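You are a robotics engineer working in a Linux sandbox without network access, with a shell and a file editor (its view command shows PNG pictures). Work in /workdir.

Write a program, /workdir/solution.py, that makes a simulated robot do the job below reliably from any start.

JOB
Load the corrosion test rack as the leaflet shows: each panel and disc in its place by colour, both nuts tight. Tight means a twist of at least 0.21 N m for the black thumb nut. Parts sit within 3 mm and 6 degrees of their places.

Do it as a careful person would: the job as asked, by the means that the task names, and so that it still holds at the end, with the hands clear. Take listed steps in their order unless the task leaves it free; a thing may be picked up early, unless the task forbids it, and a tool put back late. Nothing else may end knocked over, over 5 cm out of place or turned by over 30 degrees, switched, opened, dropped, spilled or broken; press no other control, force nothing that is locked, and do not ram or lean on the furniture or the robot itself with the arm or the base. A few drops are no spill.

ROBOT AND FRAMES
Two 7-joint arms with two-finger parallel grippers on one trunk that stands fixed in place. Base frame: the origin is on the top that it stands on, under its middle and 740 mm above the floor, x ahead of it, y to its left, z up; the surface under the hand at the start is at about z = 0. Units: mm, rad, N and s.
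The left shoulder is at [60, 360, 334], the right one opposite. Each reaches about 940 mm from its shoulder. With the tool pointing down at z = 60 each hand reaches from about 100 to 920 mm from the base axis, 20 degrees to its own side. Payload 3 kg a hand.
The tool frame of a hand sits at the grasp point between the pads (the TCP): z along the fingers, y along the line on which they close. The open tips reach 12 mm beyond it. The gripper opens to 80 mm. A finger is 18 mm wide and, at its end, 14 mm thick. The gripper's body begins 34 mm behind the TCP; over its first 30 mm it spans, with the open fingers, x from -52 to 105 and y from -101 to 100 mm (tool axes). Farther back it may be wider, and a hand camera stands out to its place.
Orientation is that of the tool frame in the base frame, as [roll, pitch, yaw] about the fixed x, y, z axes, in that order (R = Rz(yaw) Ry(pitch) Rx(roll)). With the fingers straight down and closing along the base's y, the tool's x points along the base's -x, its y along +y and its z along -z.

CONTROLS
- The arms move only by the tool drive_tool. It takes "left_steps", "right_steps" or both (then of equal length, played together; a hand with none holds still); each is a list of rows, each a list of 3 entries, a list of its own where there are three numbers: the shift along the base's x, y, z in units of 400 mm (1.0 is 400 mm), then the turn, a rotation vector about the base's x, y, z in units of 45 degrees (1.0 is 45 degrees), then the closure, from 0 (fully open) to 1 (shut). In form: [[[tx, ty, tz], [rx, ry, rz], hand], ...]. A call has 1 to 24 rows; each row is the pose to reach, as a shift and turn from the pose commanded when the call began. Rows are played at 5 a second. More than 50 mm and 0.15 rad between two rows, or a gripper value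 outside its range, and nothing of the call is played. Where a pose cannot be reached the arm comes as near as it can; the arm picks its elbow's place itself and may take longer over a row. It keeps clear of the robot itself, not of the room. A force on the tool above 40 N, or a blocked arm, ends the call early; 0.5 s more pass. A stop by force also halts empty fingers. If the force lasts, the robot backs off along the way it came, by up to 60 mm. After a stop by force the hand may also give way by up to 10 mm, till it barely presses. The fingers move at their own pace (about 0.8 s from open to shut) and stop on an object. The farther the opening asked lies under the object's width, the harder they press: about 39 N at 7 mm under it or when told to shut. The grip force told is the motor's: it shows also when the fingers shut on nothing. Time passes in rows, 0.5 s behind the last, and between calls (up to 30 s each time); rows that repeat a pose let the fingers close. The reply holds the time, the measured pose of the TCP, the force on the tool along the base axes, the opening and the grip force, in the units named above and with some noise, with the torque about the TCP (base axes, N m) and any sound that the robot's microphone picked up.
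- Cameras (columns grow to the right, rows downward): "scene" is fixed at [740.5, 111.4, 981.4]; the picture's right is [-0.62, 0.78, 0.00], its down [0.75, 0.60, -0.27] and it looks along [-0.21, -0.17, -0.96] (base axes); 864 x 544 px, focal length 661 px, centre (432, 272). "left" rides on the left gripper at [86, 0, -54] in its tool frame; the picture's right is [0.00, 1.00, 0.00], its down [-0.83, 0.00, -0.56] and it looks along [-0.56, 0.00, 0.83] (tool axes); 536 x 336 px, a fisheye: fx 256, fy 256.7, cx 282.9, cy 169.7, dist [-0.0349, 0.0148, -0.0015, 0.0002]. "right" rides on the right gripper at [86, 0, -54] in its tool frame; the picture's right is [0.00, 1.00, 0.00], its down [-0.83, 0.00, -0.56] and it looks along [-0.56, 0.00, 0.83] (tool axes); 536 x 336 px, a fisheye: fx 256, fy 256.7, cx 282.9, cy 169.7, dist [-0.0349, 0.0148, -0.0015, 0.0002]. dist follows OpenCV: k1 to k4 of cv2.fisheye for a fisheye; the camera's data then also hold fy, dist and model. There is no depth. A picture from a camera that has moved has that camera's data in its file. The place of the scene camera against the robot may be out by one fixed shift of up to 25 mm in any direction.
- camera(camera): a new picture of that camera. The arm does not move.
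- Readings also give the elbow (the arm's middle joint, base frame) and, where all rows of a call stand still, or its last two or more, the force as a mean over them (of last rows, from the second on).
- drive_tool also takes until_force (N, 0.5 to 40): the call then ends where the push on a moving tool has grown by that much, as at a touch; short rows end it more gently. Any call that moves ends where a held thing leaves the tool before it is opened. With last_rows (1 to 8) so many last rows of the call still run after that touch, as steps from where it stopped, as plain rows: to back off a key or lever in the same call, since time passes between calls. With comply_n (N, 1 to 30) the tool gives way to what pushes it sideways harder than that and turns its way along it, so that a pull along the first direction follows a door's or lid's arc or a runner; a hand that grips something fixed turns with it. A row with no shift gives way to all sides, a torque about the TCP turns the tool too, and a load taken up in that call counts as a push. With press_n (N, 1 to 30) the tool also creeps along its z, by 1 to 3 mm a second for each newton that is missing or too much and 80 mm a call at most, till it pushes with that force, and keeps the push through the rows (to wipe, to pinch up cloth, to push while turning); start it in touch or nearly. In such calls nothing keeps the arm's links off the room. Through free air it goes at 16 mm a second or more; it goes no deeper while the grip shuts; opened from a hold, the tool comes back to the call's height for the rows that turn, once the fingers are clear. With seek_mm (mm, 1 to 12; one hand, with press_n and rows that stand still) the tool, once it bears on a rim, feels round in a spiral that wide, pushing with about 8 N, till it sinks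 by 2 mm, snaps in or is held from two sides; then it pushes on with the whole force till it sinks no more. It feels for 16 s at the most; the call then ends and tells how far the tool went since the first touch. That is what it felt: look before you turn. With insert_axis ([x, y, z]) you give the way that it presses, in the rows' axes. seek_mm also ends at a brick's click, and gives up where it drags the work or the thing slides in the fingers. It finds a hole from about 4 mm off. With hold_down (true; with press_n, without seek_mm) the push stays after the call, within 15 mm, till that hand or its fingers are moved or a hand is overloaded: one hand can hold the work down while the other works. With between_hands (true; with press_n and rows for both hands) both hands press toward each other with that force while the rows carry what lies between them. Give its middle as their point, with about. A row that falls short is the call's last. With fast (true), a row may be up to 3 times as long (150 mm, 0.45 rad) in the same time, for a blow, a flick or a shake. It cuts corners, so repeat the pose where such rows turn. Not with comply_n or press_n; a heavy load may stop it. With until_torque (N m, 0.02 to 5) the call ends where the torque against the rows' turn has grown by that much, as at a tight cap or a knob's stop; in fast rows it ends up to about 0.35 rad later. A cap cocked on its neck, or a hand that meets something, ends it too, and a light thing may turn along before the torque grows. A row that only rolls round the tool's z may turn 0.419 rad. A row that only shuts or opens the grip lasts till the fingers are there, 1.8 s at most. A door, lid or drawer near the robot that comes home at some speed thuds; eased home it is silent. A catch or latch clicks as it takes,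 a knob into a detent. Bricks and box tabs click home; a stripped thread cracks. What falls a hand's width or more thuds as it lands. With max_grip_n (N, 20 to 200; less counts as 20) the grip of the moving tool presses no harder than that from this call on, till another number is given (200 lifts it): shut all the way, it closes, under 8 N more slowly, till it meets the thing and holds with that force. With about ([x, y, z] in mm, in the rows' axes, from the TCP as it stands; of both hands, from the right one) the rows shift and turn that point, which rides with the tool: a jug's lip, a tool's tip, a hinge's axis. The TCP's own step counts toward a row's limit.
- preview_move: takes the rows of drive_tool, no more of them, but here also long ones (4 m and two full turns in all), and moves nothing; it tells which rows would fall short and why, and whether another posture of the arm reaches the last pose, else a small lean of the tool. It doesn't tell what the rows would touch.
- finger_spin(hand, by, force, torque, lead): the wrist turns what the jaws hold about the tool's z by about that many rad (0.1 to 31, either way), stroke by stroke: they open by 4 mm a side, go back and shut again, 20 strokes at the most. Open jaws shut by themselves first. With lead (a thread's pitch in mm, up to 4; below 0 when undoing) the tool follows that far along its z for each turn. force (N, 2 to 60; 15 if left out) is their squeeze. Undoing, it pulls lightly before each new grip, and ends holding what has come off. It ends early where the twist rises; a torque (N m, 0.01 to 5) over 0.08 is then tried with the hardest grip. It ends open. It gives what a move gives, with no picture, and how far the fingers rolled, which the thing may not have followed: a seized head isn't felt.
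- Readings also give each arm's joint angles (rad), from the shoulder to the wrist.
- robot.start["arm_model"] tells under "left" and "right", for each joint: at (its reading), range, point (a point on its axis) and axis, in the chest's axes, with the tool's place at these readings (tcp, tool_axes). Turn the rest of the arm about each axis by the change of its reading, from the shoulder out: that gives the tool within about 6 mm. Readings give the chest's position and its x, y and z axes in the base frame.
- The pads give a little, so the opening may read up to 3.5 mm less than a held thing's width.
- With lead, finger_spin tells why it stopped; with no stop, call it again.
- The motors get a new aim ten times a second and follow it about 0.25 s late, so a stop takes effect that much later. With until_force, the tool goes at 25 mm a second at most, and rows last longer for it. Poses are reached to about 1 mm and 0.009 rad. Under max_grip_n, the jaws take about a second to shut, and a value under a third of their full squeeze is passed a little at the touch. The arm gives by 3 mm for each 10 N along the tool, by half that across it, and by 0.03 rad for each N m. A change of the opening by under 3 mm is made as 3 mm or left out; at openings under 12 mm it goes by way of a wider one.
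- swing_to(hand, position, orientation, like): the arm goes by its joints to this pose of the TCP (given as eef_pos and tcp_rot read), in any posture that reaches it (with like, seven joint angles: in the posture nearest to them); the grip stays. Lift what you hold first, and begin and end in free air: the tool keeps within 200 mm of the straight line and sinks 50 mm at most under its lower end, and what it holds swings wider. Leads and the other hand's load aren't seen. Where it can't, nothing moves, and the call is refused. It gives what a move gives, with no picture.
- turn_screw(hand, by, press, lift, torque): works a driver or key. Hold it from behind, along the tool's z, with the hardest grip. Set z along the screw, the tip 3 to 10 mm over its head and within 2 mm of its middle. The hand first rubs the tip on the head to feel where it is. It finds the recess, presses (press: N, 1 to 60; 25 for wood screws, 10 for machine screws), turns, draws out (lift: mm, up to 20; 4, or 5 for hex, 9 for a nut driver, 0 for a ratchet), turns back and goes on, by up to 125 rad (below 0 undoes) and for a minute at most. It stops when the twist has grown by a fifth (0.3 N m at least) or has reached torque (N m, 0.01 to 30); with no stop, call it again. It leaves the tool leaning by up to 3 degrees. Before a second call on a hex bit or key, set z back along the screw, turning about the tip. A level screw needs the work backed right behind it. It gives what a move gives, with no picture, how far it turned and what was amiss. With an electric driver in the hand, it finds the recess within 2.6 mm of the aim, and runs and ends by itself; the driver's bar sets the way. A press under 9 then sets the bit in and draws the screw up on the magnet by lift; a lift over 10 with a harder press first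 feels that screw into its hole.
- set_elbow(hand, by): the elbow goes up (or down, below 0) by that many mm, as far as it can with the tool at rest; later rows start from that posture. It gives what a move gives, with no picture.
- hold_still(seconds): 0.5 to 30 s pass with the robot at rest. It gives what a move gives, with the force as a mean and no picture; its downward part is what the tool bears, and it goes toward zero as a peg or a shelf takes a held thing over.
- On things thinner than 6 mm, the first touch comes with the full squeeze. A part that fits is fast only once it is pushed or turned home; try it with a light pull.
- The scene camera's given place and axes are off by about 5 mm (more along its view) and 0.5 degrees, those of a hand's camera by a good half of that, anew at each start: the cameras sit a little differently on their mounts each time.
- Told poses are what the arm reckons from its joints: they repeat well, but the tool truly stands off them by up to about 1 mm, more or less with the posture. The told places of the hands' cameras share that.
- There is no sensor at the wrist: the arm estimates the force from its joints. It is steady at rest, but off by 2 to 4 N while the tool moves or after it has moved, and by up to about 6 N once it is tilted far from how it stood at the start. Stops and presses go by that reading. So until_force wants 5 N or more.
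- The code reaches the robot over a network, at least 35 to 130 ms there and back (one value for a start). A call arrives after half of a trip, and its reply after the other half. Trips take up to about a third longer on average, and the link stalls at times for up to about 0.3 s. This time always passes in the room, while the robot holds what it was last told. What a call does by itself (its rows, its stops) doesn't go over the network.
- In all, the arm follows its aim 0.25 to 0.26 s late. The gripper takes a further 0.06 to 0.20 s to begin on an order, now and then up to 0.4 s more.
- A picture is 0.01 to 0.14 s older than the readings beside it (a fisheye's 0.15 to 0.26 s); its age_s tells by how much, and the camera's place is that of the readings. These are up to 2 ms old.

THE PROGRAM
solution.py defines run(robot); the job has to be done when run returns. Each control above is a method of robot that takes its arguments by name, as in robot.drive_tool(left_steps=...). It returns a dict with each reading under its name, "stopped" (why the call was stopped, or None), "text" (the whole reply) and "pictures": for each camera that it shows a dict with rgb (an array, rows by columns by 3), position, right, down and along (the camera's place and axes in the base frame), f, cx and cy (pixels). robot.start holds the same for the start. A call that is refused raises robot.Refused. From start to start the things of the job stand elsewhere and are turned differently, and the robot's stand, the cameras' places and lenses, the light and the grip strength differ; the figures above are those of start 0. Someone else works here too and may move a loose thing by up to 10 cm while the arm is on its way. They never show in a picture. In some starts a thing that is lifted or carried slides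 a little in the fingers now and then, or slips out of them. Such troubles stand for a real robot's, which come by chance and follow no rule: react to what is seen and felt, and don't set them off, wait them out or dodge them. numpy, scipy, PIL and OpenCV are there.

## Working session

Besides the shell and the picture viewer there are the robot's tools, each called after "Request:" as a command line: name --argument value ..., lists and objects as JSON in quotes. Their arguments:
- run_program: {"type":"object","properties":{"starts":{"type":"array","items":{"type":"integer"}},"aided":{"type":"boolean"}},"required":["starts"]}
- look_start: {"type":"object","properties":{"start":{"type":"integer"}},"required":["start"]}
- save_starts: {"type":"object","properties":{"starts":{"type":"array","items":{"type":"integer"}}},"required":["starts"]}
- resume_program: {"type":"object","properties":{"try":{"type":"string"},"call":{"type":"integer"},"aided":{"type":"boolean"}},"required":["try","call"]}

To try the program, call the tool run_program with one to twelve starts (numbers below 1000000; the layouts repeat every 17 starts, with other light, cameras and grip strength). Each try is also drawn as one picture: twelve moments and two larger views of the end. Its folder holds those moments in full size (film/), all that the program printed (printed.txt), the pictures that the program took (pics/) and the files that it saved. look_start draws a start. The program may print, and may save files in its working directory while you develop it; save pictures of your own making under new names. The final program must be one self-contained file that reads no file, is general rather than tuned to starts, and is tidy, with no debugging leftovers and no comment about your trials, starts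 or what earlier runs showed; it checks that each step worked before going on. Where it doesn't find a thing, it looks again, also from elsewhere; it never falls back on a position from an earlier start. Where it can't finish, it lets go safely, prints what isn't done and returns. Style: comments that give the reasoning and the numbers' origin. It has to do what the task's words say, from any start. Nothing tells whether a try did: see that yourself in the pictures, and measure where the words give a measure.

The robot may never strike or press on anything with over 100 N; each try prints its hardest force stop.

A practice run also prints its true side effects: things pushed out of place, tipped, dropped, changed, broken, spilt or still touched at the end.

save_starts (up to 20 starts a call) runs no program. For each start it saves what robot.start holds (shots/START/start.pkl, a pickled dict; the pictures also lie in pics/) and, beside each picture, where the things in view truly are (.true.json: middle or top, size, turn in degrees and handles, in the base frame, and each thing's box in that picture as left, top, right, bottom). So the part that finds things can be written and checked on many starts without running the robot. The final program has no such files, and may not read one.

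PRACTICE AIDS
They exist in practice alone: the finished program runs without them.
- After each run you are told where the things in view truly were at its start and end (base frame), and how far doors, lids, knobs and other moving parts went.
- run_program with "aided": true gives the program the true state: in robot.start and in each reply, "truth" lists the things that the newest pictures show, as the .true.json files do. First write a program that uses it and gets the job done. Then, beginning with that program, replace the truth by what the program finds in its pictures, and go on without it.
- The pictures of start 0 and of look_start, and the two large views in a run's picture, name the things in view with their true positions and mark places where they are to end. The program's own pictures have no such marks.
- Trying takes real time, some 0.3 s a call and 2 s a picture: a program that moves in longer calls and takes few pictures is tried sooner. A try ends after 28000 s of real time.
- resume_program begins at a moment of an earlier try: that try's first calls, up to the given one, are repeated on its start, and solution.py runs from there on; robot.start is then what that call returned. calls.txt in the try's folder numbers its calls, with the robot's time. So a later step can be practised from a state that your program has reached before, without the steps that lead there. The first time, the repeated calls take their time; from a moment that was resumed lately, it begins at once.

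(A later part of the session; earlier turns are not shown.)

```bash
cd /workdir && cat src/f_arm.py src/g_plan.py
```

```text
# ---------------------------------------------------------------- the arms

DOWN = np.diag([-1.0, 1, -1, 1])
FULL_GAP = 80.0
WRIST = (0, 0, -210)    # in the tool's frame
STRETCHED = 0.6         # the elbow's angle from which bending it less gains hardly any reach


def tool(place, yaw=0.0, lean=0.0):
    """A tool pose with the fingers down; a lean above 0 lifts the hand's camera."""
    return shift(*place) @ turn(Z, yaw) @ turn(Y, lean) @ DOWN


def steps_between(A, B, mm, rad):
    twist = twist_to(A, B)
    n = 1 + int(0.999 * max(np.linalg.norm(twist[:3]) / mm, np.linalg.norm(twist[3:]) / rad))
    return [nudge(A, twist * k / n) for k in range(1, n + 1)]


class Arm:
    def __init__(self, robot, side):
        self.robot, self.side = robot, side
        self.note(robot.start)
        self.aim = self.pose
        self.opening = min(self.gap, FULL_GAP)
        self.mount, self.cast = np.eye(4), 0.0      # what the survey finds out about the hand's camera
        self.held = None    # the part between the fingers, in the tool's frame
        self.width = 0.0    # and the jaws' opening on it
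        model = robot.start["arm_model"][side]
        chest = shift(*robot.start["chest position"])
        chest[:3, :3] = np.array(robot.start["chest axes"]).T
        self.zero, self.limits = np.array(model["at"]), np.array(model["range"])
        self.pivots, self.axes = apply(chest, model["point"]), unit(model["axis"]) @ chest[:3, :3].T
        self.tool_at_zero = self.pose
        self.shoulder = self.pivots[1]
        self.other_shoulder = self.shoulder * [1, -1, 1]
        self.camera = inv(self.pose) @ View(robot.start["pictures"][side]).told
        # With the tool down, this yaw against the arm's own heading is the middle of the last joint's range.
        self.mid_roll = 0.0
        self.mid_roll = self.posture(self.pose)[6] + np.degrees(self.limits[6].mean() - self.zero[6]) * self.axes[6, 2]

    def note(self, reply):
        self.reply = reply
        self.pose = shift(*reply[self.side + "_eef_pos"])
        self.pose[:3, :3] = Rotation.from_euler("xyz", reply[self.side + "_tcp_rot"]).as_matrix()
        self.gap = reply[self.side + "_finger_gap"]
        self.joints = np.array(reply[self.side + "_joint angles"])
        self.elbow = np.array(reply[self.side + "_elbow"])
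        self.torque = reply[self.side + "_torque"][2]

    @property
    def bulk(self):
        """Points on the hand and on what it holds, in the tool's frame."""
        return BULK if self.held is None else np.vstack([BULK, self.held.rim()])

    def lowest(self, pose):
        return apply(pose, self.bulk)[:, 2].min()

    # ---- reach

    def forward(self, joints):
        """The tool's pose and the Jacobian at these joint angles."""
        T, pivots, axes = np.eye(4), [], []
        turns = Rotation.from_rotvec(self.axes * (joints - self.zero)[:, None]).as_matrix()
        for pivot, axis, R in zip(self.pivots, self.axes, turns):
            pivots.append(apply(T, pivot))
            axes.append(T[:3, :3] @ axis)
            link = shift(*(pivot - R @ pivot))
            link[:3, :3] = R
            T = T @ link
        T = T @ self.tool_at_zero
        return T, np.vstack([np.cross(axes, T[:3, 3] - np.array(pivots)).T, np.array(axes).T])

    def solve(self, pose):
        """The joint angles for a pose in the plain posture, with the elbow up; None out of reach."""
        joints, scale = self.zero.copy(), np.array([1, 1, 1, 300, 300, 300.0])
        here, there = self.posture(self.tool_at_zero), self.posture(pose)
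        joints[6] += np.radians(there[6] - here[6]) * self.axes[6, 2]
        joints[0] += np.radians(self.bearing(there[:3]) - self.bearing(here[:3])) * self.axes[0, 2]
        for _ in range(25):
            T, J = self.forward(joints)
            miss, J = twist_to(T, pose) * scale, J * scale[:, None]
            if np.linalg.norm(miss) < 1.0:
                return joints
            back = J.T @ inv(J @ J.T + 100 * np.eye(6))
            elbow_up = -0.3 * joints * np.eye(7)[2]
            step = back @ (miss - J @ elbow_up) + elbow_up
            joints = joints + step * min(1, 0.5 / np.abs(step).max())
            joints[3] = max(joints[3], STRETCHED)
        return None

    def room(self, pose):
        """How far (rad) the nearest joint is from its limit at a pose; the elbow also from being stretched."""
        # The robot keeps the wrist this far from its own shoulder, and from the other arm's upright part.
        wrist = apply(pose, WRIST)
        crowded = np.linalg.norm(wrist - self.shoulder) < 285 or np.linalg.norm((wrist - self.other_shoulder)[:2]) < 220
        joints = None if crowded else self.solve(pose)
        if joints is None:
            return -1.0
        return min((joints - self.limits[:, 0]).min(), (self.limits[:, 1] - joints).min(), joints[3] - STRETCHED)

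    def bearing(self, place):
        return heading(place - self.shoulder)

    def posture(self, pose):
        """A pose as its place, its lean (a rotation vector) and its roll from the middle of the wrist's range."""
        lean = unit(np.cross(-Z, pose[:3, 2])) * np.radians(angle(-Z, pose[:3, 2]))
        yaw = heading(-Rotation.from_rotvec(-lean).apply(pose[:3, 0]))
        return np.r_[pose[:3, 3], lean, (yaw - self.bearing(pose[:3, 3]) - self.mid_roll + 180) % 360 - 180]

    def course(self, goal, height):
        """Poses from here to goal that keep the hand and what it holds above height on the way.

        The roll goes the way that the wrist can, and the hand keeps 280 mm from the shoulder,
        about where the folded elbow meets its limit.
        """
        a, b = self.posture(self.aim), self.posture(goal)
        nearest = min(280, *(np.linalg.norm((p[:3] - self.shoulder)[:2]) for p in (a, b)))
        legs = int(np.ceil(np.abs((b - a) / [110, 110, 110, 0.35, 0.35, 0.35, 20]).max() + 1e-6))
        poses = []
        for p in np.linspace(a, b, legs + 1):
            out = p[:2] - self.shoulder[:2]
            p[:2] = self.shoulder[:2] + unit(out) * max(np.linalg.norm(out), nearest)
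            pose = nudge(tool(p[:3], p[6] + self.mid_roll + self.bearing(p[:3])), np.r_[0, 0, 0, p[3:6]])
            poses.append(raised(pose, max(0, height - self.lowest(pose))))
        return poses + [goal]

    def reaches(self, poses):
        """Whether the robot itself finds that the hand can go through these poses."""
        reply = self.robot.preview_move(**{self.side + "_steps": self.rows(poses[-24:])})
        return "fall short" not in reply["text"]

    # ---- motion

    def rows(self, poses):
        rows, last = [], np.zeros(3)
        for pose in poses:
            step, rotation = np.split(twist_to(self.aim, pose), 2)
            # Beyond half a turn the rotation vector has to go on growing instead of jumping round.
            last = min(rotation, rotation - 2 * np.pi * unit(rotation), key=lambda r: np.linalg.norm(r - last))
            rows.append([(step / 400).tolist(), (last / (np.pi / 4)).tolist(), float(1 - self.opening / FULL_GAP)])
        return rows

    def drive(self, poses, **options):
        """Play up to 24 poses as rows, and tell whether the hand was stopped short."""
        self.note(self.robot.drive_tool(**{self.side + "_steps": self.rows(poses)}, **options))
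        stopped = bool(self.reply["stopped"]) or "out of reach" in self.reply["text"]
        # Rows count from the commanded pose, which isn't told. The measured one scatters
        # by 1 mm round it, so it corrects the reckoning only a little, unless that is lost.
        off = twist_to(poses[-1], self.pose)
        lost = stopped or np.linalg.norm(off[:3]) > 3 or np.linalg.norm(off[3:]) > 0.03
        self.aim = self.pose if lost else nudge(poses[-1], 0.3 * off)
        return stopped

    def move(self, *poses, pace=40.0, **options):
        """Go straight through the poses, pace mm a row, and rest for a row; tells whether that was stopped."""
        rows = [row for A, B in zip([self.aim, *poses], poses) for row in steps_between(A, B, pace, 0.13)]
        if len(rows) < 24:
            return self.drive(rows + rows[-1:], **options)
        return self.drive(rows[:23], **options) or self.move(*rows[23:], pace=pace, **options)

    def jaws(self, opening, **options):
        self.opening = float(np.clip(opening, 0, FULL_GAP))
        return self.drive([self.aim], **options)

    def tuck(self):
        """Raise the elbow if it has swung out sideways, where it could meet the furniture."""
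        sideways = unit(np.cross(Z, apply(self.pose, WRIST) - self.shoulder))
        if abs((self.elbow - self.shoulder) @ sideways) > 80:
            self.note(self.robot.set_elbow(hand=self.side, by=300))

    @property
    def wound(self):
        """Whether the arm has twisted itself, as it does where the tool comes into line with the forearm."""
        return abs(self.joints[4]) > 1.7 or abs(self.joints[2]) > 1.3

    def swing(self, pose):
        """Go to a pose by the joints and end in the plain posture, if the robot finds a way."""
        with suppress(self.robot.Refused):
            self.note(self.robot.swing_to(hand=self.side, position=pose[:3, 3].tolist(), like=self.solve(pose).tolist(),
                                          orientation=Rotation.from_matrix(pose[:3, :3]).as_euler("xyz").tolist()))
            self.aim = self.pose

    def look(self):
        """A picture of the hand's camera; the arm has by then crept on, as the camera's place tells."""
        view = View(self.robot.camera(camera=self.side)["pictures"][self.side], self.mount, self.cast)
        self.pose = view.told @ inv(self.camera)
        view.hand = [PALM.at(self.pose), make_fingers(self.gap).at(self.pose)]
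        return view


# ---------------------------------------------------------------- choosing grasps
# The functions here list tool poses, the best first. What costs time to check is left to Space.

@dataclass(eq=False)
class Grasp:
    part: Part              # turned so that its frame's top is the end that is gripped
    pose: np.ndarray        # the tool's
    grip: Grip
    opening: float = 0.0    # of the jaws on the way in

    @property
    def held(self):
        return self.part.at(inv(self.pose) @ self.part.pose)

    @property
    def spare(self):
        """By how much the tool may stay behind this pose, and still have enough of the part between the pads."""
        place = inv(self.pose) @ self.part.pose @ self.grip.frame
        return self.grip.shallowest + self.grip.by_the_top * abs(place[2, 2]) - place[2, 3]

    def above(self, height):
        """The tool on its way in or out, which is the steepest one along the pads."""
        closing = self.pose[:3, 1]
        return shift(*(height * unit(Z - closing[2] * closing))) @ self.pose


def lean_of(pose):
    return angle(pose[:3, 2], -Z)


def strain(arm, pose):
    """How awkward a pose is for an arm: a lean of 20 degrees counts like a roll of 90 from the middle."""
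    return lean_of(pose) / 20 + (arm.posture(pose)[6] / 90) ** 2


def by_cost(options):
    return [option for option, _ in sorted(options, key=score)]


def grasps(arms, part):
    """(arm, grasp) for the ways to pinch a part from above, other things being equal with the first of the arms.

    The hand meets the table beyond a lean of about 50 degrees.
    """
    options = []
    askews = np.arange(-90, 91, 7.5) if part.kind.reversible else np.arange(-180, 180, 7.5)
    # The line on which the jaws close may slope as much as the part leans out of its rest.
    steepest = 0.2 + np.sin(np.radians(min(abs(part.tilt - tilt) for tilt in (0, *part.kind.tilts))))
    for n, grip in enumerate(part.kind.grips):
        hands = [grip.frame @ turn(Y, askew) @ DOWN @ shift(z=-grip.deepest) for askew in askews]
        for turned, (askew, hand) in itertools.product(part.turns(), zip(askews, hands)):
            pose = turned.pose @ hand
            slope = abs(pose[2, 1])
            if pose[2, 2] < -np.cos(np.radians(53)) and (slope < steepest or part.kind is PANEL):
                options += [((arm, Grasp(turned, pose, grip)), strain(arm, pose) + abs(askew) / 12 + 15 * slope + 4 * n + 2 * k)
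                            for k, arm in enumerate(arms)]
    return by_cost(options)


def placings(arm, held, pose, towards):
    """The tool poses that bring a held part to pose, best those in which the camera looks towards a point."""
    options = []
    for spin in held.spins():
        at = pose @ spin @ inv(held.pose)
        if lean_of(at) < 66:
            away = angle(-at[:3, 0] * [1, 1, 0], (towards - at[:3, 3]) * [1, 1, 0])
            options.append((at, strain(arm, at) + away / 90))
    return by_cost(options)


def settings(arm, held, spot, steepest):
    """The tool poses that set a held part down over spot, each with the part as it then comes to rest.

    Only rests count that are tilted by less than steepest, the more upright the better.
    """
    kind, options = held.kind, []
    leans = [turn(Y, degrees) for degrees in range(-60, 61, 5)] + [turn(X, degrees) for degrees in (-42, 42)]
    for leaning, rest in itertools.product(leans, rests(kind, held.colour)):
        part = held.at(leaning @ DOWN @ held.pose)
        off = abs(part.tilt - rest.tilt)
        if kind is PANEL:
            off = min(angle(part.pose[:3, 0], Z), angle(part.pose[:3, 0], -Z))
        if rest.steady and rest.tilt < steepest and off <= max(4, kind.righting):
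            for yaw in range(0, 360, 15):
                over = shift(*spot) @ turn(Z, yaw)
                pose = over @ shift(*-part.place[:2], -part.rim()[:, 2].min()) @ leaning @ DOWN
                lying = rest.at(over @ turn(Z, heading(part.axis)) @ rest.pose)
                options.append(((pose, lying), strain(arm, pose) + off / 8 + rest.tilt / 10))
    return by_cost(options)


def meetings(giver, taker, held):
    """The ways to pass a held part on: the giver's pose, and the taker's grasp of it there.

    The hands point at each other and slope down alike, in front of the trunk and above the leaflet's top.
    """
    grip, options = held.kind.grips[0], []
    for turned in held.turns():
        take = turned.pose @ grip.frame @ DOWN @ shift(z=-grip.deepest)
        hands = [HAND.at(take), make_fingers(grip.width + 20).at(take)]
        own = np.vstack([HAND.skin(10), make_fingers(held.kind.grips[-1].width).skin(5)])
        if angle(Z, take[:3, 2]) > 125 or distance(hands, own).min() < 4:
            continue
        ahead, up = unit(Z - take[:3, 2]), -unit(Z + take[:3, 2])
        between = shift(*held.place)
        between[:3, :3] = np.c_[ahead, np.cross(up, ahead), up]
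        for x, y, yaw in itertools.product((480, 400, 560), (0, -100, 100), (0, -25, 25)):
            give = shift(x, y, 280) @ turn(Z, heading(taker.shoulder - giver.shoulder) + yaw) @ inv(between)
            grasp = Grasp(turned.at(give @ turned.pose), give @ take, grip, grip.width + 20)
            options.append(((give, grasp), strain(giver, give) + strain(taker, grasp.pose) + np.hypot(x - 480, y) / 200))
    return by_cost(options)


class Space:
    """What a hand has to keep clear of: the large things as they are, the small ones as points on their skins."""

    def __init__(self, bench, but=None):
        plate, *fittings = bench.rack.solids
        # The sides of the mat and the plate are known to 3 mm only, their tops much better.
        tops = [Thing("top", [Block(2 * solid.half + [6, 6, 0], solid.at)], thing.pose)
                for thing, solid in ((bench.mat, bench.mat.solids[0]), (bench.rack, plate))]
        self.large = [bench.table, bench.fences, *bench.walls, *tops]
        small = [Thing("fittings", fittings, bench.rack.pose), *bench.holders, *bench.parts()]
        self.points = np.vstack([thing.skin(4) for thing in small if thing is not but])
        self.body = HAND.skin(40)

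    def fingers_clear(self, pose, opening, margin):
        """The fingers may come as near as 0.7 mm to a top, since that is felt and does no harm."""
        fingers = make_fingers(opening).at(pose)
        return distance(self.large, fingers.skin(10)).min() > 0.7 and fingers.distance(self.points, 8).min() > margin

    def body_clear(self, pose, margin):
        return (distance(self.large, apply(pose, self.body)).min() > margin
                and HAND.at(pose).distance(self.points, margin + 1).min() > margin)

    def admit(self, grasp, margin, deep):
        """The grasp as deep and with as wide an opening as there is room for; or None."""
        grip = grasp.grip
        spare = grip.shallowest - grip.deepest if deep else grasp.spare
        if self.body_clear(grasp.pose, 3 + 2 * margin) and HAND.distance(grasp.held.rim()).min() > 3:
            for back, play in itertools.product(np.arange(0, spare + 0.1, 0.75), (14, 8)):
                pose = grasp.pose @ shift(z=-back)
                if self.fingers_clear(pose, grip.width + play, margin):
                    return Grasp(grasp.part, pose, grip, grip.width + play)
        return None

    def lowest(self, pose, axis, seat, opening):
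        """How far up the axis from pose the hand has to stop on its way to a seat; None if that is too early."""
        for height in np.arange(0, seat.way - seat.least + 0.1, 2.0):
            at = shift(*(height * axis)) @ pose
            if self.body_clear(at, 4) and self.fingers_clear(at, opening, 0.5):
                return height
        return None


def free_spots(bench, near, but=None):
    """Places on the mat with the most room round them, the nearer the better."""
    P = bench.table_top(20, (-100, -320), (120, 320)).reshape(-1, 3) + MAT_TOP * Z
    things = [thing for thing in [bench.rack, *bench.holders, *bench.parts(), *bench.walls] if thing is not but]
    room = distance(things, P + 12 * Z, within=90)
    spots = []
    for spot in P[np.argsort(np.linalg.norm(P - near, axis=1) / 10 - room + 1e3 * (room < 35))]:
        if all(np.linalg.norm(spot - other) > 60 for other in spots):
            spots.append(spot)
    return spots[:4]
```

```bash
cd /workdir && sed -n 1,370p src/h_job.py
```

```text
# ---------------------------------------------------------------- the job

# Out to the side and above the leaflet, where a hand is in the way of neither the other one nor its view.
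PARKS = {"right": (380, -520, 330), "left": (380, 600, 330)}
# The force reading is off by up to 4 N in motion, and the loose rack slides from about 30 N on.
TOUCH, PUSH = 9, 8
# The jaws open this much beyond a part's width to let go of it.
RELEASE = 8
# The task asks for 0.21 N m. Measurements scatter by 0.06 N m, so two of them have to show a margin:
# the larger one if the grip is strong enough for that.
TIGHT, AMPLY_TIGHT = 0.25, 0.33


class Mishap(Exception):
    """A step went wrong in a way that a new attempt may mend. A part that went astray is near place."""

    def __init__(self, text, place=None):
        super().__init__(text)
        self.place = place


class Hopeless(Exception):
    """The job can't be finished."""


class Job:
    def __init__(self, robot):
        self.robot = robot
        self.arms = [Arm(robot, side) for side in PARKS]
        mat = find_mat([View(picture) for picture in robot.start["pictures"].values()])
        self.bench = Bench(mat, [arm.shoulder for arm in self.arms])
        self.todo, self.done = list(leaflet_steps()), []
        self.parked = set()
        self.shunned = []   # tool poses at which a hand met something unseen
        self.denied = []    # places of the wrist to which the robot has found no way since the last move
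        self.confirmed = None   # the part that was last found again where a doubtful picture had shown it

    # ---- getting about

    def other(self, arm):
        return self.arms[arm is self.arms[0]]

    def arms_for(self, place):
        """Both arms, first the one that has the place nearer to mid reach."""
        return sorted(self.arms, key=lambda arm: abs(np.linalg.norm((place - arm.shoulder)[:2]) - 420))

    def route(self, arm, goal, *then):
        """Poses that take a hand to goal over all that stands on the table, if it can go on through then; or None."""
        wrist = apply(goal, WRIST)
        if (any(np.linalg.norm(twist_to(goal, bad) * [1, 1, 1, 40, 40, 40]) < 20 for bad in self.shunned)
                or sum(who is arm and np.linalg.norm(wrist - place) < 20 for who, place in self.denied) > 3):
            return None
        if self.other(arm).held is None:
            self.park(self.other(arm))
        self.unwind(arm)
        for height in (self.bench.top() + 15, 290):
            path = arm.course(goal, height)
            if all(distance(self.bench.walls, apply(pose, arm.bulk)).min() > 8 for pose in path[1:-1]):
                if arm.reaches([*path, *then]):
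                    return path
                self.denied.append((arm, wrist))
                break
        return None

    def unwind(self, arm):
        """Bring a twisted arm back into its plain posture, high over the table: it may sink by 50 mm in that."""
        if arm.wound:
            arm.move(raised(arm.aim, max(0, self.bench.top() + 90 - arm.lowest(arm.aim))))
            out = unit(self.bench.within(arm.aim[:3, 3], 0, (50, -400), (200, 400)) - arm.shoulder)
            place = np.r_[arm.shoulder[:2] + 500 * unit(out[:2]), 380]
            arm.swing(tool(place, arm.bearing(place) + arm.mid_roll))
            self.parked.discard(arm)
            self.check_grip(arm)

    def follow(self, arm, *poses, **options):
        self.parked.discard(arm)
        self.denied = []
        stopped = arm.move(*poses, **options)
        self.check_grip(arm)
        if stopped:
            self.shunned.append(poses[-1])
            raise Mishap(f"the {arm.side} hand was stopped on its way")

    def travel(self, arm, path):
        self.follow(arm, *path)
        arm.tuck()

    def park(self, arm):
        if arm not in self.parked:
            self.unwind(arm)
            place = self.bench.within(PARKS[arm.side], 190, (-np.inf, FENCES[0]), (np.inf, FENCES[1]))
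            arm.move(*arm.course(tool(place), 290))
            arm.tuck()
            self.parked.add(arm)

    # ---- looking

    def look(self, arm):
        view = arm.look()
        view.bench = self.bench
        return view

    def view_of(self, arm, target, span, yaw, lean, unlike=()):
        """A picture of target from span mm away, with the tool about at that yaw and lean; None out of reach.

        It is taken from another side than the views in unlike.
        """
        space = Space(self.bench)
        changes = sorted(itertools.product(range(-180, 180, 15), (0, -10, -20, 12, 24), (0, 80)),
                         key=lambda change: np.abs(change) @ [1 / 30, 1 / 10, 1 / 40])
        for more_yaw, more_lean, more_span in changes:
            pose = tool((0, 0, 0), yaw + more_yaw, lean + more_lean)
            camera = pose @ arm.camera
            pose = shift(*(target - camera[:3, 3] - (span + more_span) * camera[:3, 2])) @ pose
            too_low = max(0, self.bench.top() + 15 - arm.lowest(pose))
            pose = shift(*(camera[:3, 2] * too_low / camera[2, 2])) @ pose
            new = all(angle((pose @ arm.camera)[:3, 3] - target, view.eye - target) > 25 for view in unlike)
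            path = new and arm.room(pose) > 0.15 and space.body_clear(pose, 25) and self.route(arm, pose)
            if path:
                self.travel(arm, path)
                return self.look(arm)
        return None

    def views_round(self, target, span, yaws=None, lean=5):
        """Pictures of target from two sides, by the arm that holds something, else the better one that can."""
        views = []
        for arm in [arm for arm in self.arms if arm.held is not None] or self.arms_for(target):
            for yaw in yaws or [arm.bearing(target) + arm.mid_roll + roll for roll in (-55, 55)]:
                view = self.view_of(arm, target, span, yaw, lean, views)
                if not view:
                    break
                views.append(view)
                if len(views) > 1:
                    return views
        return views

    def sweep(self, arm, yaw, lean):
        """Pictures of the arm's half of the table, from its end to the middle."""
        side, mat = np.sign(arm.shoulder[1]), self.bench.mat.pose
        views = [self.view_of(arm, apply(mat, (20, side * v, 0)), 380, heading(mat[:3, 0]) + yaw, lean)
                 for v in (430, 250, 70)]
        return [view for view in views if view]

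    def survey(self):
        """Look over the table, calibrate both hand cameras on the rack, and list the parts."""
        bench, views = self.bench, []
        for arm in self.arms:
            # The panels on the left would be edge-on from straight above, so that half is seen aslant.
            seen = self.sweep(arm, *((0, 24) if arm.side == "right" else (180, 12)))
            if not views:
                self.locate_rack(seen[-1:])
            side = np.sign(arm.shoulder[1])
            middle = arm.bearing(bench.rack.place) + arm.mid_roll
            close = [self.view_of(arm, bench.rack.place + 40 * Z, 200, middle + side * roll, lean)
                     for roll, lean in ((70, 20), (-20, -10), (-110, 10))]
            close = [view for view in close if view]
            arm.mount, rack = calibrate(bench.rack, close)
            if agreement(rack, close) < RACK_SURE:
                self.locate_rack(close)
                arm.mount, rack = calibrate(bench.rack, close)
            bench.rack = rack.at(levelled(rack.pose))
            arm.cast = bench.cast(seen + close)
            for view in seen + close:
                view.pose, view.cast = view.told @ arm.mount, arm.cast
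            views += seen + close
        bench.lay_out(find_flat(bench.mat, views, 36, 3)[0].pose)
        self.take_stock(views)
        for yaw in (90, -90):
            if self.missing():
                views += [view for arm in self.arms for view in self.sweep(arm, yaw, 10)]
                self.take_stock(views)

    def locate_rack(self, views=()):
        """Find the rack, which may have been moved by 100 mm; in more pictures if these don't show it."""
        bench = self.bench
        rack, seen = find_flat(bench.rack, views, 130, 9, bench.loose)
        if seen < RACK_SURE:
            rack, seen = find_flat(bench.rack, self.views_round(bench.rack.place, 330), 150, 45, bench.loose)
        if seen < RACK_SEEN:
            raise Hopeless("the rack isn't found")
        bench.rack = rack

    def track_rack(self, views, *hiding):
        """Follow the rack, which slides by some millimetres as parts go in; tells whether the views show it."""
        others = [*hiding, *self.bench.parts()]
        rack = slide(self.bench.rack, views, grid(7, 1), others)[0]
        rack = fit(rack, views, prior(np.eye(4), (5, 5, 0.7), (0.15, 0.15, 2)), others)
        if agreement(rack, views, others) < RACK_SEEN:
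            return False
        self.bench.rack = rack.at(levelled(rack.pose))
        return True

    def missing(self):
        """How many parts of each kind and colour are still needed, but neither listed nor held."""
        needed = Counter((seat.part.kind, seat.part.colour) for seat in self.todo)
        held = [arm.held for arm in self.arms if arm.held is not None]
        return needed - Counter((part.kind, part.colour) for part in self.bench.loose + held)

    def take_stock(self, views, *area):
        """List the missing parts that the views show: coloured and large ones first, which no other resembles."""
        bench, missing = self.bench, self.missing()
        for kind, colour in sorted(missing, key=lambda key: (key[1] not in HUES, -key[0].half)):
            if kind is SPACER and not any(holder.name == "white cup" for holder in bench.holders):
                bench.holders += [cup for cup, like in find_parts(CUP, "white", 1, views, bench)[:1] if like > SURE]
            count = missing[kind, colour]
            for part, like in find_parts(kind, colour, count, views, bench, *area)[:count + 2]:
                if self.missing()[kind, colour]:
                    # Only close pictures tell which way up a part is, and how it lies after a fall.
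                    plain = kind.reversible and part.tilt < 5 and like > SURE and not area
                    part = part if plain else self.inspect(part)
                    if part:
                        bench.add(part)

    def inspect(self, part, taken=()):
        """The part as close pictures from two sides show it, with those already taken; None if they don't."""
        if part.kind is TUBE and 45 < part.tilt < 135:
            # A low look at each end tells which of them is open.
            views = self.views_round(part.place, 170, [heading(part.axis) + yaw for yaw in (15, 165)], lean=-18)
        else:
            views = self.views_round(part.place, 170)
        found = find_parts(part.kind, part.colour, 1, [*views, *taken], self.bench, part.place, 1.5 * part.kind.reach)
        if not found or found[0][1] < SEEN:
            return None
        part = found[0][0]
        return part.at(part.pose @ turn(Y, 180)) if part.kind is TUBE and gaping(part, views) < 0 else part

    def search(self, place):
        """Look for the missing parts as far round a place as they are moved, or mostly roll."""
        place = self.bench.within(np.r_[place[:2], MAT_TOP], 60)
        self.take_stock(self.views_round(place, 340), place, 230)

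    # ---- picking up

    def choices(self, seat):
        """The loose parts for the seat, first those that stand upright."""
        wanted = seat.part.kind, seat.part.colour
        for yaw in (None, 0, 120, -120):
            if yaw is not None:
                self.take_stock([view for arm in self.arms for view in self.sweep(arm, yaw, 15)])
            parts = [part for part in self.bench.loose if (part.kind, part.colour) == wanted]
            if parts:
                return sorted(parts, key=lambda part: part.tilt > 20)
        raise Hopeless(f"no {seat.part.name} is to be found")

    def seat_for(self, part):
        return next(seat for seat in self.todo if seat.part.kind is part.kind)

    def plans(self, part, seat, shifting=True):
        """(arm, grasp, steepest): first the grasps in which the part can go straight to its seat.

        Then those from which it can be set down more upright, and with shifting those that just get
        it out of an awkward place; steepest is the tilt which it is then to stay under. A panel
        can't be stood up on the mat, so it is passed to the other hand instead.
        """
        space, spots = Space(self.bench, part), free_spots(self.bench, part.place, part)
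        options = grasps(self.arms_for(part.place), part)

        def onward(arm, grasp, steepest):
            held, grip = grasp.held, grasp.grip
            if steepest is None:
                return self.seatings(arm, held, grip.width, seat, space)
            if part.kind is PANEL:
                return self.passings(arm, held, space)
            return self.set_downs(arm, held, grip.width, spots, steepest, space)

        aims = [None, part.tilt - 10] + [part.tilt + 25] * shifting
        for steepest, (margin, deep) in itertools.product(aims, ((4, True), (4, False), (1.5, False))):
            dead_ends = set()
            for arm, grasp in options:
                way_on = arm, tuple(np.round(grasp.held.axis, 1)), grasp.grip
                fitting = grasp.grip is part.kind.grips[0] and angle(grasp.held.axis, -Z) < part.kind.askew
                if way_on in dead_ends or steepest is None and not fitting:
                    continue
                grasp = space.admit(grasp, margin, deep)
                if grasp and min(arm.room(grasp.pose), arm.room(raised(grasp.pose, 130))) > 0.1:
                    if next(onward(arm, grasp, steepest), None):
                        yield arm, grasp, steepest
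                    else:
                        dead_ends.add(way_on)

    def seatings(self, arm, held, width, seat, space):
        """The tool poses with the held part in its seat, each with that in which it is about to enter."""
        goal = self.bench.rack.pose @ seat.part.pose
        for pose in placings(arm, held, goal, self.bench.rack.place):
            entering, over = (goal @ seat.entry(depth) @ inv(goal) @ pose for depth in (7, -10))
            if (space.lowest(pose, goal[:3, 2], seat, width + RELEASE) is not None and space.body_clear(entering, 4)
                    and min(arm.room(pose), arm.room(raised(over, 20))) > 0.1):
                yield pose, over

    def set_downs(self, arm, held, width, spots, steepest, space):
        for spot in spots:
            for pose, rest in settings(arm, held, spot, steepest):
                if (space.body_clear(pose, 4) and space.fingers_clear(raised(pose, 0.5), width + RELEASE, 3)
                        and rest.distance(space.points).min() > 8
                        and min(arm.room(pose), arm.room(raised(pose, 130))) > 0.1):
                    yield pose, rest

    def passings(self, arm, held, space):
        taker = self.other(arm)
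        for pose, grasp in meetings(arm, taker, held):
            if all(hand.room(at @ shift(z=-back)) > 0.15 and space.body_clear(at @ shift(z=-back), 15)
                   for hand, at in ((arm, pose), (taker, grasp.pose)) for back in (0, 70)):
                yield pose, grasp

    def recognise(self, part, views, listed):
        """The part as these last pictures show it, to about half a millimetre; it replaces the one listed."""
        self.bench.loose.remove(listed)
        others = self.bench.things()
        seen, like = settle(slide(part, views, grid(7, 1), others)[0], views, others)
        # Its colour is known by now, so clear edges will do: those of an empty place have a support below 0.2.
        if like < (LIKELY if listed is self.confirmed else SEEN) and agreement(seen, views, others) < 0.55:
            self.confirmed = self.inspect(part, views)
            if self.confirmed:
                self.bench.add(self.confirmed)
                raise Mishap(f"the {part.name} doesn't lie as was thought")
            raise Mishap(f"the {part.name} is no longer where it was", part.place)
        self.bench.add(seen)
        return seen

    def pick(self, part, seat):
        """Take a part; returns the arm and the tilt under which the part has to be set down first, if at all.

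        Returns None where no hand can take it.
        """
        # The hand that is about to take a panel sees it edge-on, so that is looked at beforehand.
        if part.kind is PANEL:
            part = self.recognise(part, self.views_round(part.place, 170), part)
        for arm, grasp, steepest in self.plans(part, seat):
            path = self.route(arm, grasp.above(45), grasp.pose)
            if path:
                break
        else:
            return None
        arm.opening = grasp.opening
        self.travel(arm, path)
        if part.kind is not PANEL:
            part = self.recognise(grasp.part, [self.look(arm)], part)
            grasp = Grasp(part, part.pose @ inv(grasp.held.pose), grasp.grip, grasp.opening)
        self.bench.loose.remove(part)

        # On a thin part that lies flat every tenth counts, so there the fingertips feel for the top.
        tips = make_fingers(grasp.opening).at(grasp.pose).skin(10)
        feel = 3 * ((tips[:, 2] - self.bench.floor(tips)).min() < 2 and np.ptp(part.rim()[:, 2]) < 8)
        stopped = (arm.move(grasp.above(22), pace=25)
                   or arm.move(grasp.above(-feel), pace=3 if feel else 6, until_force=TOUCH))
        if stopped and arm.pose[2, 3] > grasp.pose[2, 3] + max(2.5, grasp.spare):
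            self.shunned.append(path[-1])
            arm.move(grasp.above(45))
            raise Mishap(f"the fingers met something above the {part.name}", part.place)
        if not self.pinch(arm, grasp):
            arm.move(grasp.above(45))
            raise Mishap(f"the jaws didn't shut on the {part.name}", part.place)
        self.follow(arm, grasp.above(30), pace=12)
        return arm, steepest

    def pinch(self, arm, grasp):
        """Shut the jaws, and tell whether they have the part; if not, they open again."""
        arm.jaws(0, max_grip_n=grasp.part.kind.squeeze)
        # The pads give by up to 3.5 mm, and shut on nothing the jaws read 0.
        if not max(grasp.grip.width - 4.5, 1.5) < arm.gap < grasp.grip.width + 1.3:
            arm.jaws(grasp.opening)
            return False
        # The jaws draw the part to their middle; along the pads it stays as it was met.
        missed = inv(arm.pose) @ grasp.pose
        missed[1, 3] = 0
        arm.held, arm.width = Part(grasp.part.kind, grasp.part.colour, missed @ grasp.held.pose), arm.gap
        return True
```

```bash
cd /workdir && sed -n 370,704p src/h_job.py
```

```text
    def check_grip(self, arm):
        if arm.held is not None and arm.gap < max(arm.width - 3, arm.width / 2):
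            name, arm.held = arm.held.name, None
            arm.jaws(30)
            raise Mishap(f"the {name} slipped out of the fingers", arm.pose[:3, 3])

    def let_go(self, arm, axis, by=45):
        arm.held = None
        arm.jaws(arm.width + RELEASE)
        arm.drive([arm.aim] * 2)
        arm.move(shift(*(by * axis)) @ arm.aim, pace=15)

    def set_down(self, arm, steepest=181):
        """Put the held part on a free spot of the mat, and see how it has come to rest."""
        space, spots, prospects = Space(self.bench), free_spots(self.bench, arm.pose[:3, 3]), {}

        def promising(option):
            rest = option[1]
            way = *np.round(rest.place / 40), *np.round(2 * rest.axis)
            if way not in prospects:
                prospects[way] = any(self.plans(rest, self.seat_for(rest), shifting=False))
            return prospects[way]

        # Best so that a hand can bring it on from there.
        first, second = (self.set_downs(arm, arm.held, arm.width, spots, steepest, space) for _ in range(2))
        for pose, rest in itertools.islice(itertools.chain(filter(promising, first), second), 80):
            path = self.route(arm, raised(pose, 20), pose)
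            if path:
                break
        else:
            raise Hopeless(f"there is no place to put the {arm.held.name} down")
        self.travel(arm, path)
        arm.move(raised(pose, -2), pace=4, until_force=6)
        self.check_grip(arm)
        # A panel that topples lies on the lower finger, which has to be drawn out lengthwise.
        self.let_go(arm, -arm.pose[:3, 2] if rest.kind is PANEL else Z)
        part = self.inspect(rest)
        if part is None:
            raise Mishap(f"the {rest.name} didn't stay where it was put", rest.place)
        self.bench.add(part)

    def hand_over(self, giver):
        """Pass the held part to the other hand, which takes it as it is to be fitted; returns that arm."""
        taker = self.other(giver)
        for pose, grasp in itertools.islice(self.passings(giver, giver.held, Space(self.bench)), 12):
            path = self.route(giver, pose)
            if path:
                self.travel(giver, path)
                path = self.route(taker, grasp.pose @ shift(z=-70), grasp.pose)
                if path:
                    break
        else:
            raise Mishap(f"the hands can't pass the {giver.held.name}")
        taker.opening = grasp.opening
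        self.travel(taker, path)
        taken = not taker.move(grasp.pose, pace=8, until_force=TOUCH) and self.pinch(taker, grasp)
        if not taken:
            taker.move(path[-1])
            raise Mishap(f"the other hand missed the {giver.held.name}")
        self.let_go(giver, -giver.pose[:3, 2], 70)
        return taker

    # ---- fitting

    def sight(self, arm):
        """One picture for how the part lies in the fingers and where the rack is; tells whether that was seen."""
        view = self.look(arm)
        held = arm.held.at(arm.pose @ arm.held.pose)
        # Between flat pads it can slide along them and turn about the line on which they close.
        # Of that a panel, which is edge-on, shows only how far it has sunk.
        free = 0 if held.kind is PANEL else 1
        slips = [x * arm.pose[:3, 0] + z * arm.pose[:3, 2] for x in range(-6 * free, 6 * free + 1) for z in range(-4, 10)]
        tries = [slide(held.at(arm.pose @ turn(Y, degrees) @ arm.held.pose), [view], np.array(slips))
                 for degrees in range(-24 * free, 24 * free + 1, 4)]
        known = prior(arm.pose, (0.1 + 2 * free, 0.5, 1 + free), (1, 0.1 + 4 * free, 1))
        tries = [fit(start, [view], known) for start in (held, max(tries, key=score)[0])]
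        stayed, slid = (agreement(part, [view]) for part in tries)
        held = tries[int(slid > stayed + 0.04)]
        arm.held = held.at(inv(arm.pose) @ held.pose)

        return self.track_rack([view], held)

    def insert(self, arm, seat):
        """Bring the held part over its seat, lower it in, and leave the hand there."""
        for attempt in range(4):
            for pose, over in self.seatings(arm, arm.held, arm.width, seat, Space(self.bench)):
                near = np.linalg.norm(twist_to(arm.aim, over) * [1, 1, 1, 60, 60, 60]) < 40 and not arm.wound
                path = [over] if near else self.route(arm, over)
                if path:
                    break
            else:
                raise Mishap(f"the hand can't bring the {seat.name}")
            self.travel(arm, path)
            if not self.sight(arm):
                self.locate_rack()
            elif self.lower(arm, seat, pose, attempt):
                return
        raise Mishap(f"the {seat.name} won't go in")

    def lower(self, arm, seat, planned, attempt):
        """Feel the held part into its seat, and tell whether it went in; if not, the hand backs out."""
        goal = self.bench.rack.pose @ seat.part.pose
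        axis, is_panel = goal[:3, 2], seat.part.kind is PANEL
        home = min((goal @ turn(Z, degrees) @ inv(arm.held.pose) for degrees in range(0, 360, 180 if is_panel else 1)),
                   key=lambda pose: np.linalg.norm(twist_to(planned, pose)[3:]))
        height = Space(self.bench).lowest(home, axis, seat, arm.width + RELEASE)
        if height is None:
            return False

        def at(entry):
            return goal @ entry @ inv(goal) @ home

        def sunk():
            return seat.way - (arm.pose[:3, 3] - home[:3, 3]) @ axis

        def feel(entry, pace, force=TOUCH):
            stopped = arm.move(at(entry), pace=pace, until_force=force)
            self.check_grip(arm)
            return stopped

        def seek(width):
            arm.drive([arm.aim] * 3, press_n=PUSH, seek_mm=width, insert_axis=(-axis).tolist())
            self.check_grip(arm)

        end = shift(z=height or -1.5)
        if is_panel:
            # The slot is 1.1 mm wider than the panel is thick. Rubbing round for it would turn the
            # panel between the pads, so the corner hops across till it goes down unhindered.
            for aside in map(shift, (0, 0.8, -0.8, 1.6, -1.6, 2.4, -2.4)):
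                self.follow(arm, at(aside @ seat.entry(-5)), pace=10)
                if not feel(aside @ seat.entry(7), 2.5) or (at(seat.entry(4)) - arm.pose)[:3, 3] @ axis > 0:
                    # Along to the slot's end and a little beyond, upright against it, and back to the middle.
                    for inset, degrees in ((-2 - attempt, 14), (-2 - attempt, 0), (0, 0)):
                        feel(aside @ seat.entry(7, inset, degrees), 3, 2 * TOUCH)
                    feel(aside @ end, 4)
                    break
        else:
            self.follow(arm, at(seat.entry(-3)), pace=10)
            feel(end, 5)
            if sunk() < seat.least:
                seek(4 + attempt)
            # A stud widens 21 mm under its tip. A disc tips off that step by itself, a spacer may stay on it.
            if seat.part.kind is SPACER and seat.least < sunk() < 25:
                seek(2)
        if sunk() < seat.least:
            self.follow(arm, shift(*((max(sunk(), 0) + 10) * axis)) @ arm.aim, pace=10)
            return False
        return True

    def tighten(self, arm, seat):
        """Run the nut down its stud, and twist it on until it is measured to be tight."""
        place, grip = apply(arm.pose, arm.held.place), NUT.grips[0]
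        over = (grip.frame[2, 3] + grip.deepest) * Z
        down = np.r_[place[:2], seat.part.place[2]] + over
        arm.held = None
        arm.jaws(arm.width + RELEASE + 4)
        arm.move(tool(place + over, heading(-arm.aim[:3, 0])))
        series = 0
        for _ in range(8):
            # It has five turns to go, of 1.5 mm each, and a call lasts for some three.
            arm.note(self.robot.finger_spin(hand=arm.side, by=31, lead=1.5, force=15, torque=AMPLY_TIGHT))
            arm.aim = arm.pose
            if arm.reply["stopped"] or arm.pose[2, 3] < down[2] - 2:
                # That stop goes by a reading which errs widely in motion, so it proves nothing.
                twist, series = self.wrench(arm, down), series + 1
                if twist > TIGHT:
                    return
                if series > 3:
                    break
        print(f"Not sure: the {seat.name} may not be tight.")

    def wrench(self, arm, place):
        """Twist the nut at place on with the hardest grip; returns the torque that it twice withstood.

        The pads slip on the 12 ribs, and bite twice as well at one of each 30 degrees as on average:
        0.33 N m with the weakest grip, 0.7 with the strongest. So the strokes step through two ribs.
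        """
        twists = [0.0]
        for yaw in arm.bearing(place) + arm.mid_roll + np.arange(30, -30, -5):
            arm.move(tool(place, yaw))
            arm.jaws(0)
            arm.drive([tool(place, yaw - degrees) for degrees in (2, 4, 6, 6)])
            # The reading is off by 0.1 N m or more after each move, but stays so while only the jaws open.
            loaded = arm.torque
            arm.jaws(arm.width + RELEASE + 4)
            arm.drive([arm.aim] * 2)
            twists = sorted([*twists, loaded - arm.torque])
            if twists[-2] > AMPLY_TIGHT:
                break
        return twists[-2]

    def standing(self, seat, views):
        """The seat's part as the views show it, there or stuck higher up; its likeness, and whether it is home."""
        self.track_rack(views, seat.part.at(self.bench.rack.pose @ seat.part.pose))
        part = seat.part.at(self.bench.rack.pose @ seat.settled.pose)
        others = [thing for thing in self.bench.things() if not np.allclose(thing.pose, part.pose)]
        tries = [slide(part, views, shifts, others)[0]
                 for shifts in (grid(1, 1), np.arange(0, seat.way + 5)[:, None] * part.axis)]
        tries = [fit(start, views, prior(np.eye(4), (1, 1, 1.5), (2, 2, 2)), others) for start in tries]
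        low, high = (likeness(seen, views, others) for seen in tries)
        seen, like = (tries[1], high) if high > low + 0.1 else (tries[0], low)
        # The task allows 3 mm and 6 degrees; the pictures err by a millimetre or so.
        return seen, like, (seen.place - part.place) @ part.axis < 3.5 and angle(seen.axis, part.axis) < 6

    def check_seat(self, arm, seat):
        """See that the part has stayed where it was let go, and has sunk all the way."""
        place = apply(self.bench.rack.pose, seat.part.place)
        views = [] if seat.part.kind is PANEL else [self.look(arm)]
        seen, like, home = self.standing(seat, views)
        if like < SEEN or not home:
            seen, like, home = self.standing(seat, views + self.views_round(place, 170))
        # It was felt to go in, so a poor likeness alone doesn't prove it gone.
        if like > LIKELY and home:
            return
        if seat.part.kind is NUT and like > LIKELY:
            raise Hopeless(f"the {seat.name} is tight before it is down")
        if like > SEEN:
            self.bench.add(seen)
        raise Mishap(f"the {seat.name} isn't home", place)

    # ---- the steps

    def recover(self, mishap, seat):
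        """Empty the hands and find what went astray; tells whether it has fallen home by itself."""
        for arm in self.arms:
            if arm.held is not None:
                self.set_down(arm)
        if mishap.place is not None and self.missing():
            place = apply(self.bench.rack.pose, seat.part.place)
            if seat is self.todo[0] and np.linalg.norm((place - mishap.place)[:2]) < 40:
                seen, like, home = self.standing(seat, self.views_round(place, 170))
                if like > SEEN:
                    if home and seat.part.kind is not NUT:
                        return True
                    self.bench.add(seen)
            if self.missing():
                self.search(mishap.place)
        return False

    def persist(self, step, seat):
        """Try a step again and again until it tells that it is done."""
        mishap = None
        for _ in range(12):
            try:
                if mishap and self.recover(mishap, seat):
                    return
                mishap = None
                if step(seat):
                    return
            except Mishap as new:
                print(f"Trying again: {new}.")
                mishap = new if new.place is not None or not mishap else mishap
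        raise Hopeless(f"the {seat.name} failed time and again")

    def make_room(self, seat):
        """Move one part out of the way that the panels would shut in; tells whether none is left."""
        bench = self.bench
        panels = [later.settled for later in self.todo if later.part.kind is PANEL]
        for part in bench.loose:
            if not part.held_up and bench.rack.distance(part.place, 130) < 130:
                bench.fitted = panels
                shut_in = not any(self.plans(part, self.seat_for(part)))
                bench.fitted = []
                picked = shut_in and self.pick(part, self.seat_for(part))
                if picked:
                    self.set_down(picked[0])
                    return False
        return True

    def fill(self, seat):
        """Fit a part in the seat, or only stand it up first; tells whether it is fitted."""
        picked = next(filter(None, (self.pick(part, seat) for part in self.choices(seat))), None)
        if not picked:
            if not self.shunned:
                raise Hopeless(f"no hand can take the {seat.part.name} where it lies")
            self.shunned = []
            raise Mishap(f"only ways to the {seat.part.name} are left on which a hand was stopped")
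        arm, steepest = picked
        if steepest is not None:
            if seat.part.kind is not PANEL:
                self.set_down(arm, steepest)
                return False
            arm = self.hand_over(arm)
        self.insert(arm, seat)
        if seat.part.kind is NUT:
            self.tighten(arm, seat)
        self.let_go(arm, (self.bench.rack.pose @ seat.part.pose)[:3, 2])
        self.check_seat(arm, seat)
        return True

    def review(self):
        """Put back on the list what later work has unseated; the nuts hold all that is on the studs."""
        views = self.views_round(self.bench.rack.place + 70 * Z, 250)
        for seat in list(self.done):
            if seat.part.kind in (PANEL, TUBE, FUNNEL):
                _, like, home = self.standing(seat, views)
                if like < LIKELY or like > SEEN and not home:
                    self.bench.fitted.remove(seat.settled)
                    self.done.remove(seat)
                    self.todo.append(seat)

    def work_off(self):
        while self.todo:
            self.persist(self.fill, self.todo[0])
            self.done.append(self.todo.pop(0))
            self.bench.fitted.append(self.done[-1].settled)

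    def run(self):
        self.survey()
        self.persist(self.make_room, self.todo[0])
        self.work_off()
        self.review()
        self.work_off()

    def leave(self):
        """Let go of what is still held, on the mat or else just over the nearest top, and take the hands away."""
        for arm in self.arms:
            if arm.held is not None:
                with suppress(Mishap, Hopeless):
                    self.set_down(arm)
            if arm.held is not None:
                arm.move(raised(arm.aim, -arm.aim[2, 3]), pace=5, until_force=TOUCH)
                self.let_go(arm, Z)
        for arm in self.arms:
            self.park(arm)


def run(robot):
    job = Job(robot)
    try:
        job.run()
    except (Hopeless, Mishap, robot.Refused) as trouble:
        print(f"Stopped: {trouble}. Not done: {', '.join(seat.name for seat in job.todo) or 'the last look'}.")
    job.leave()
```

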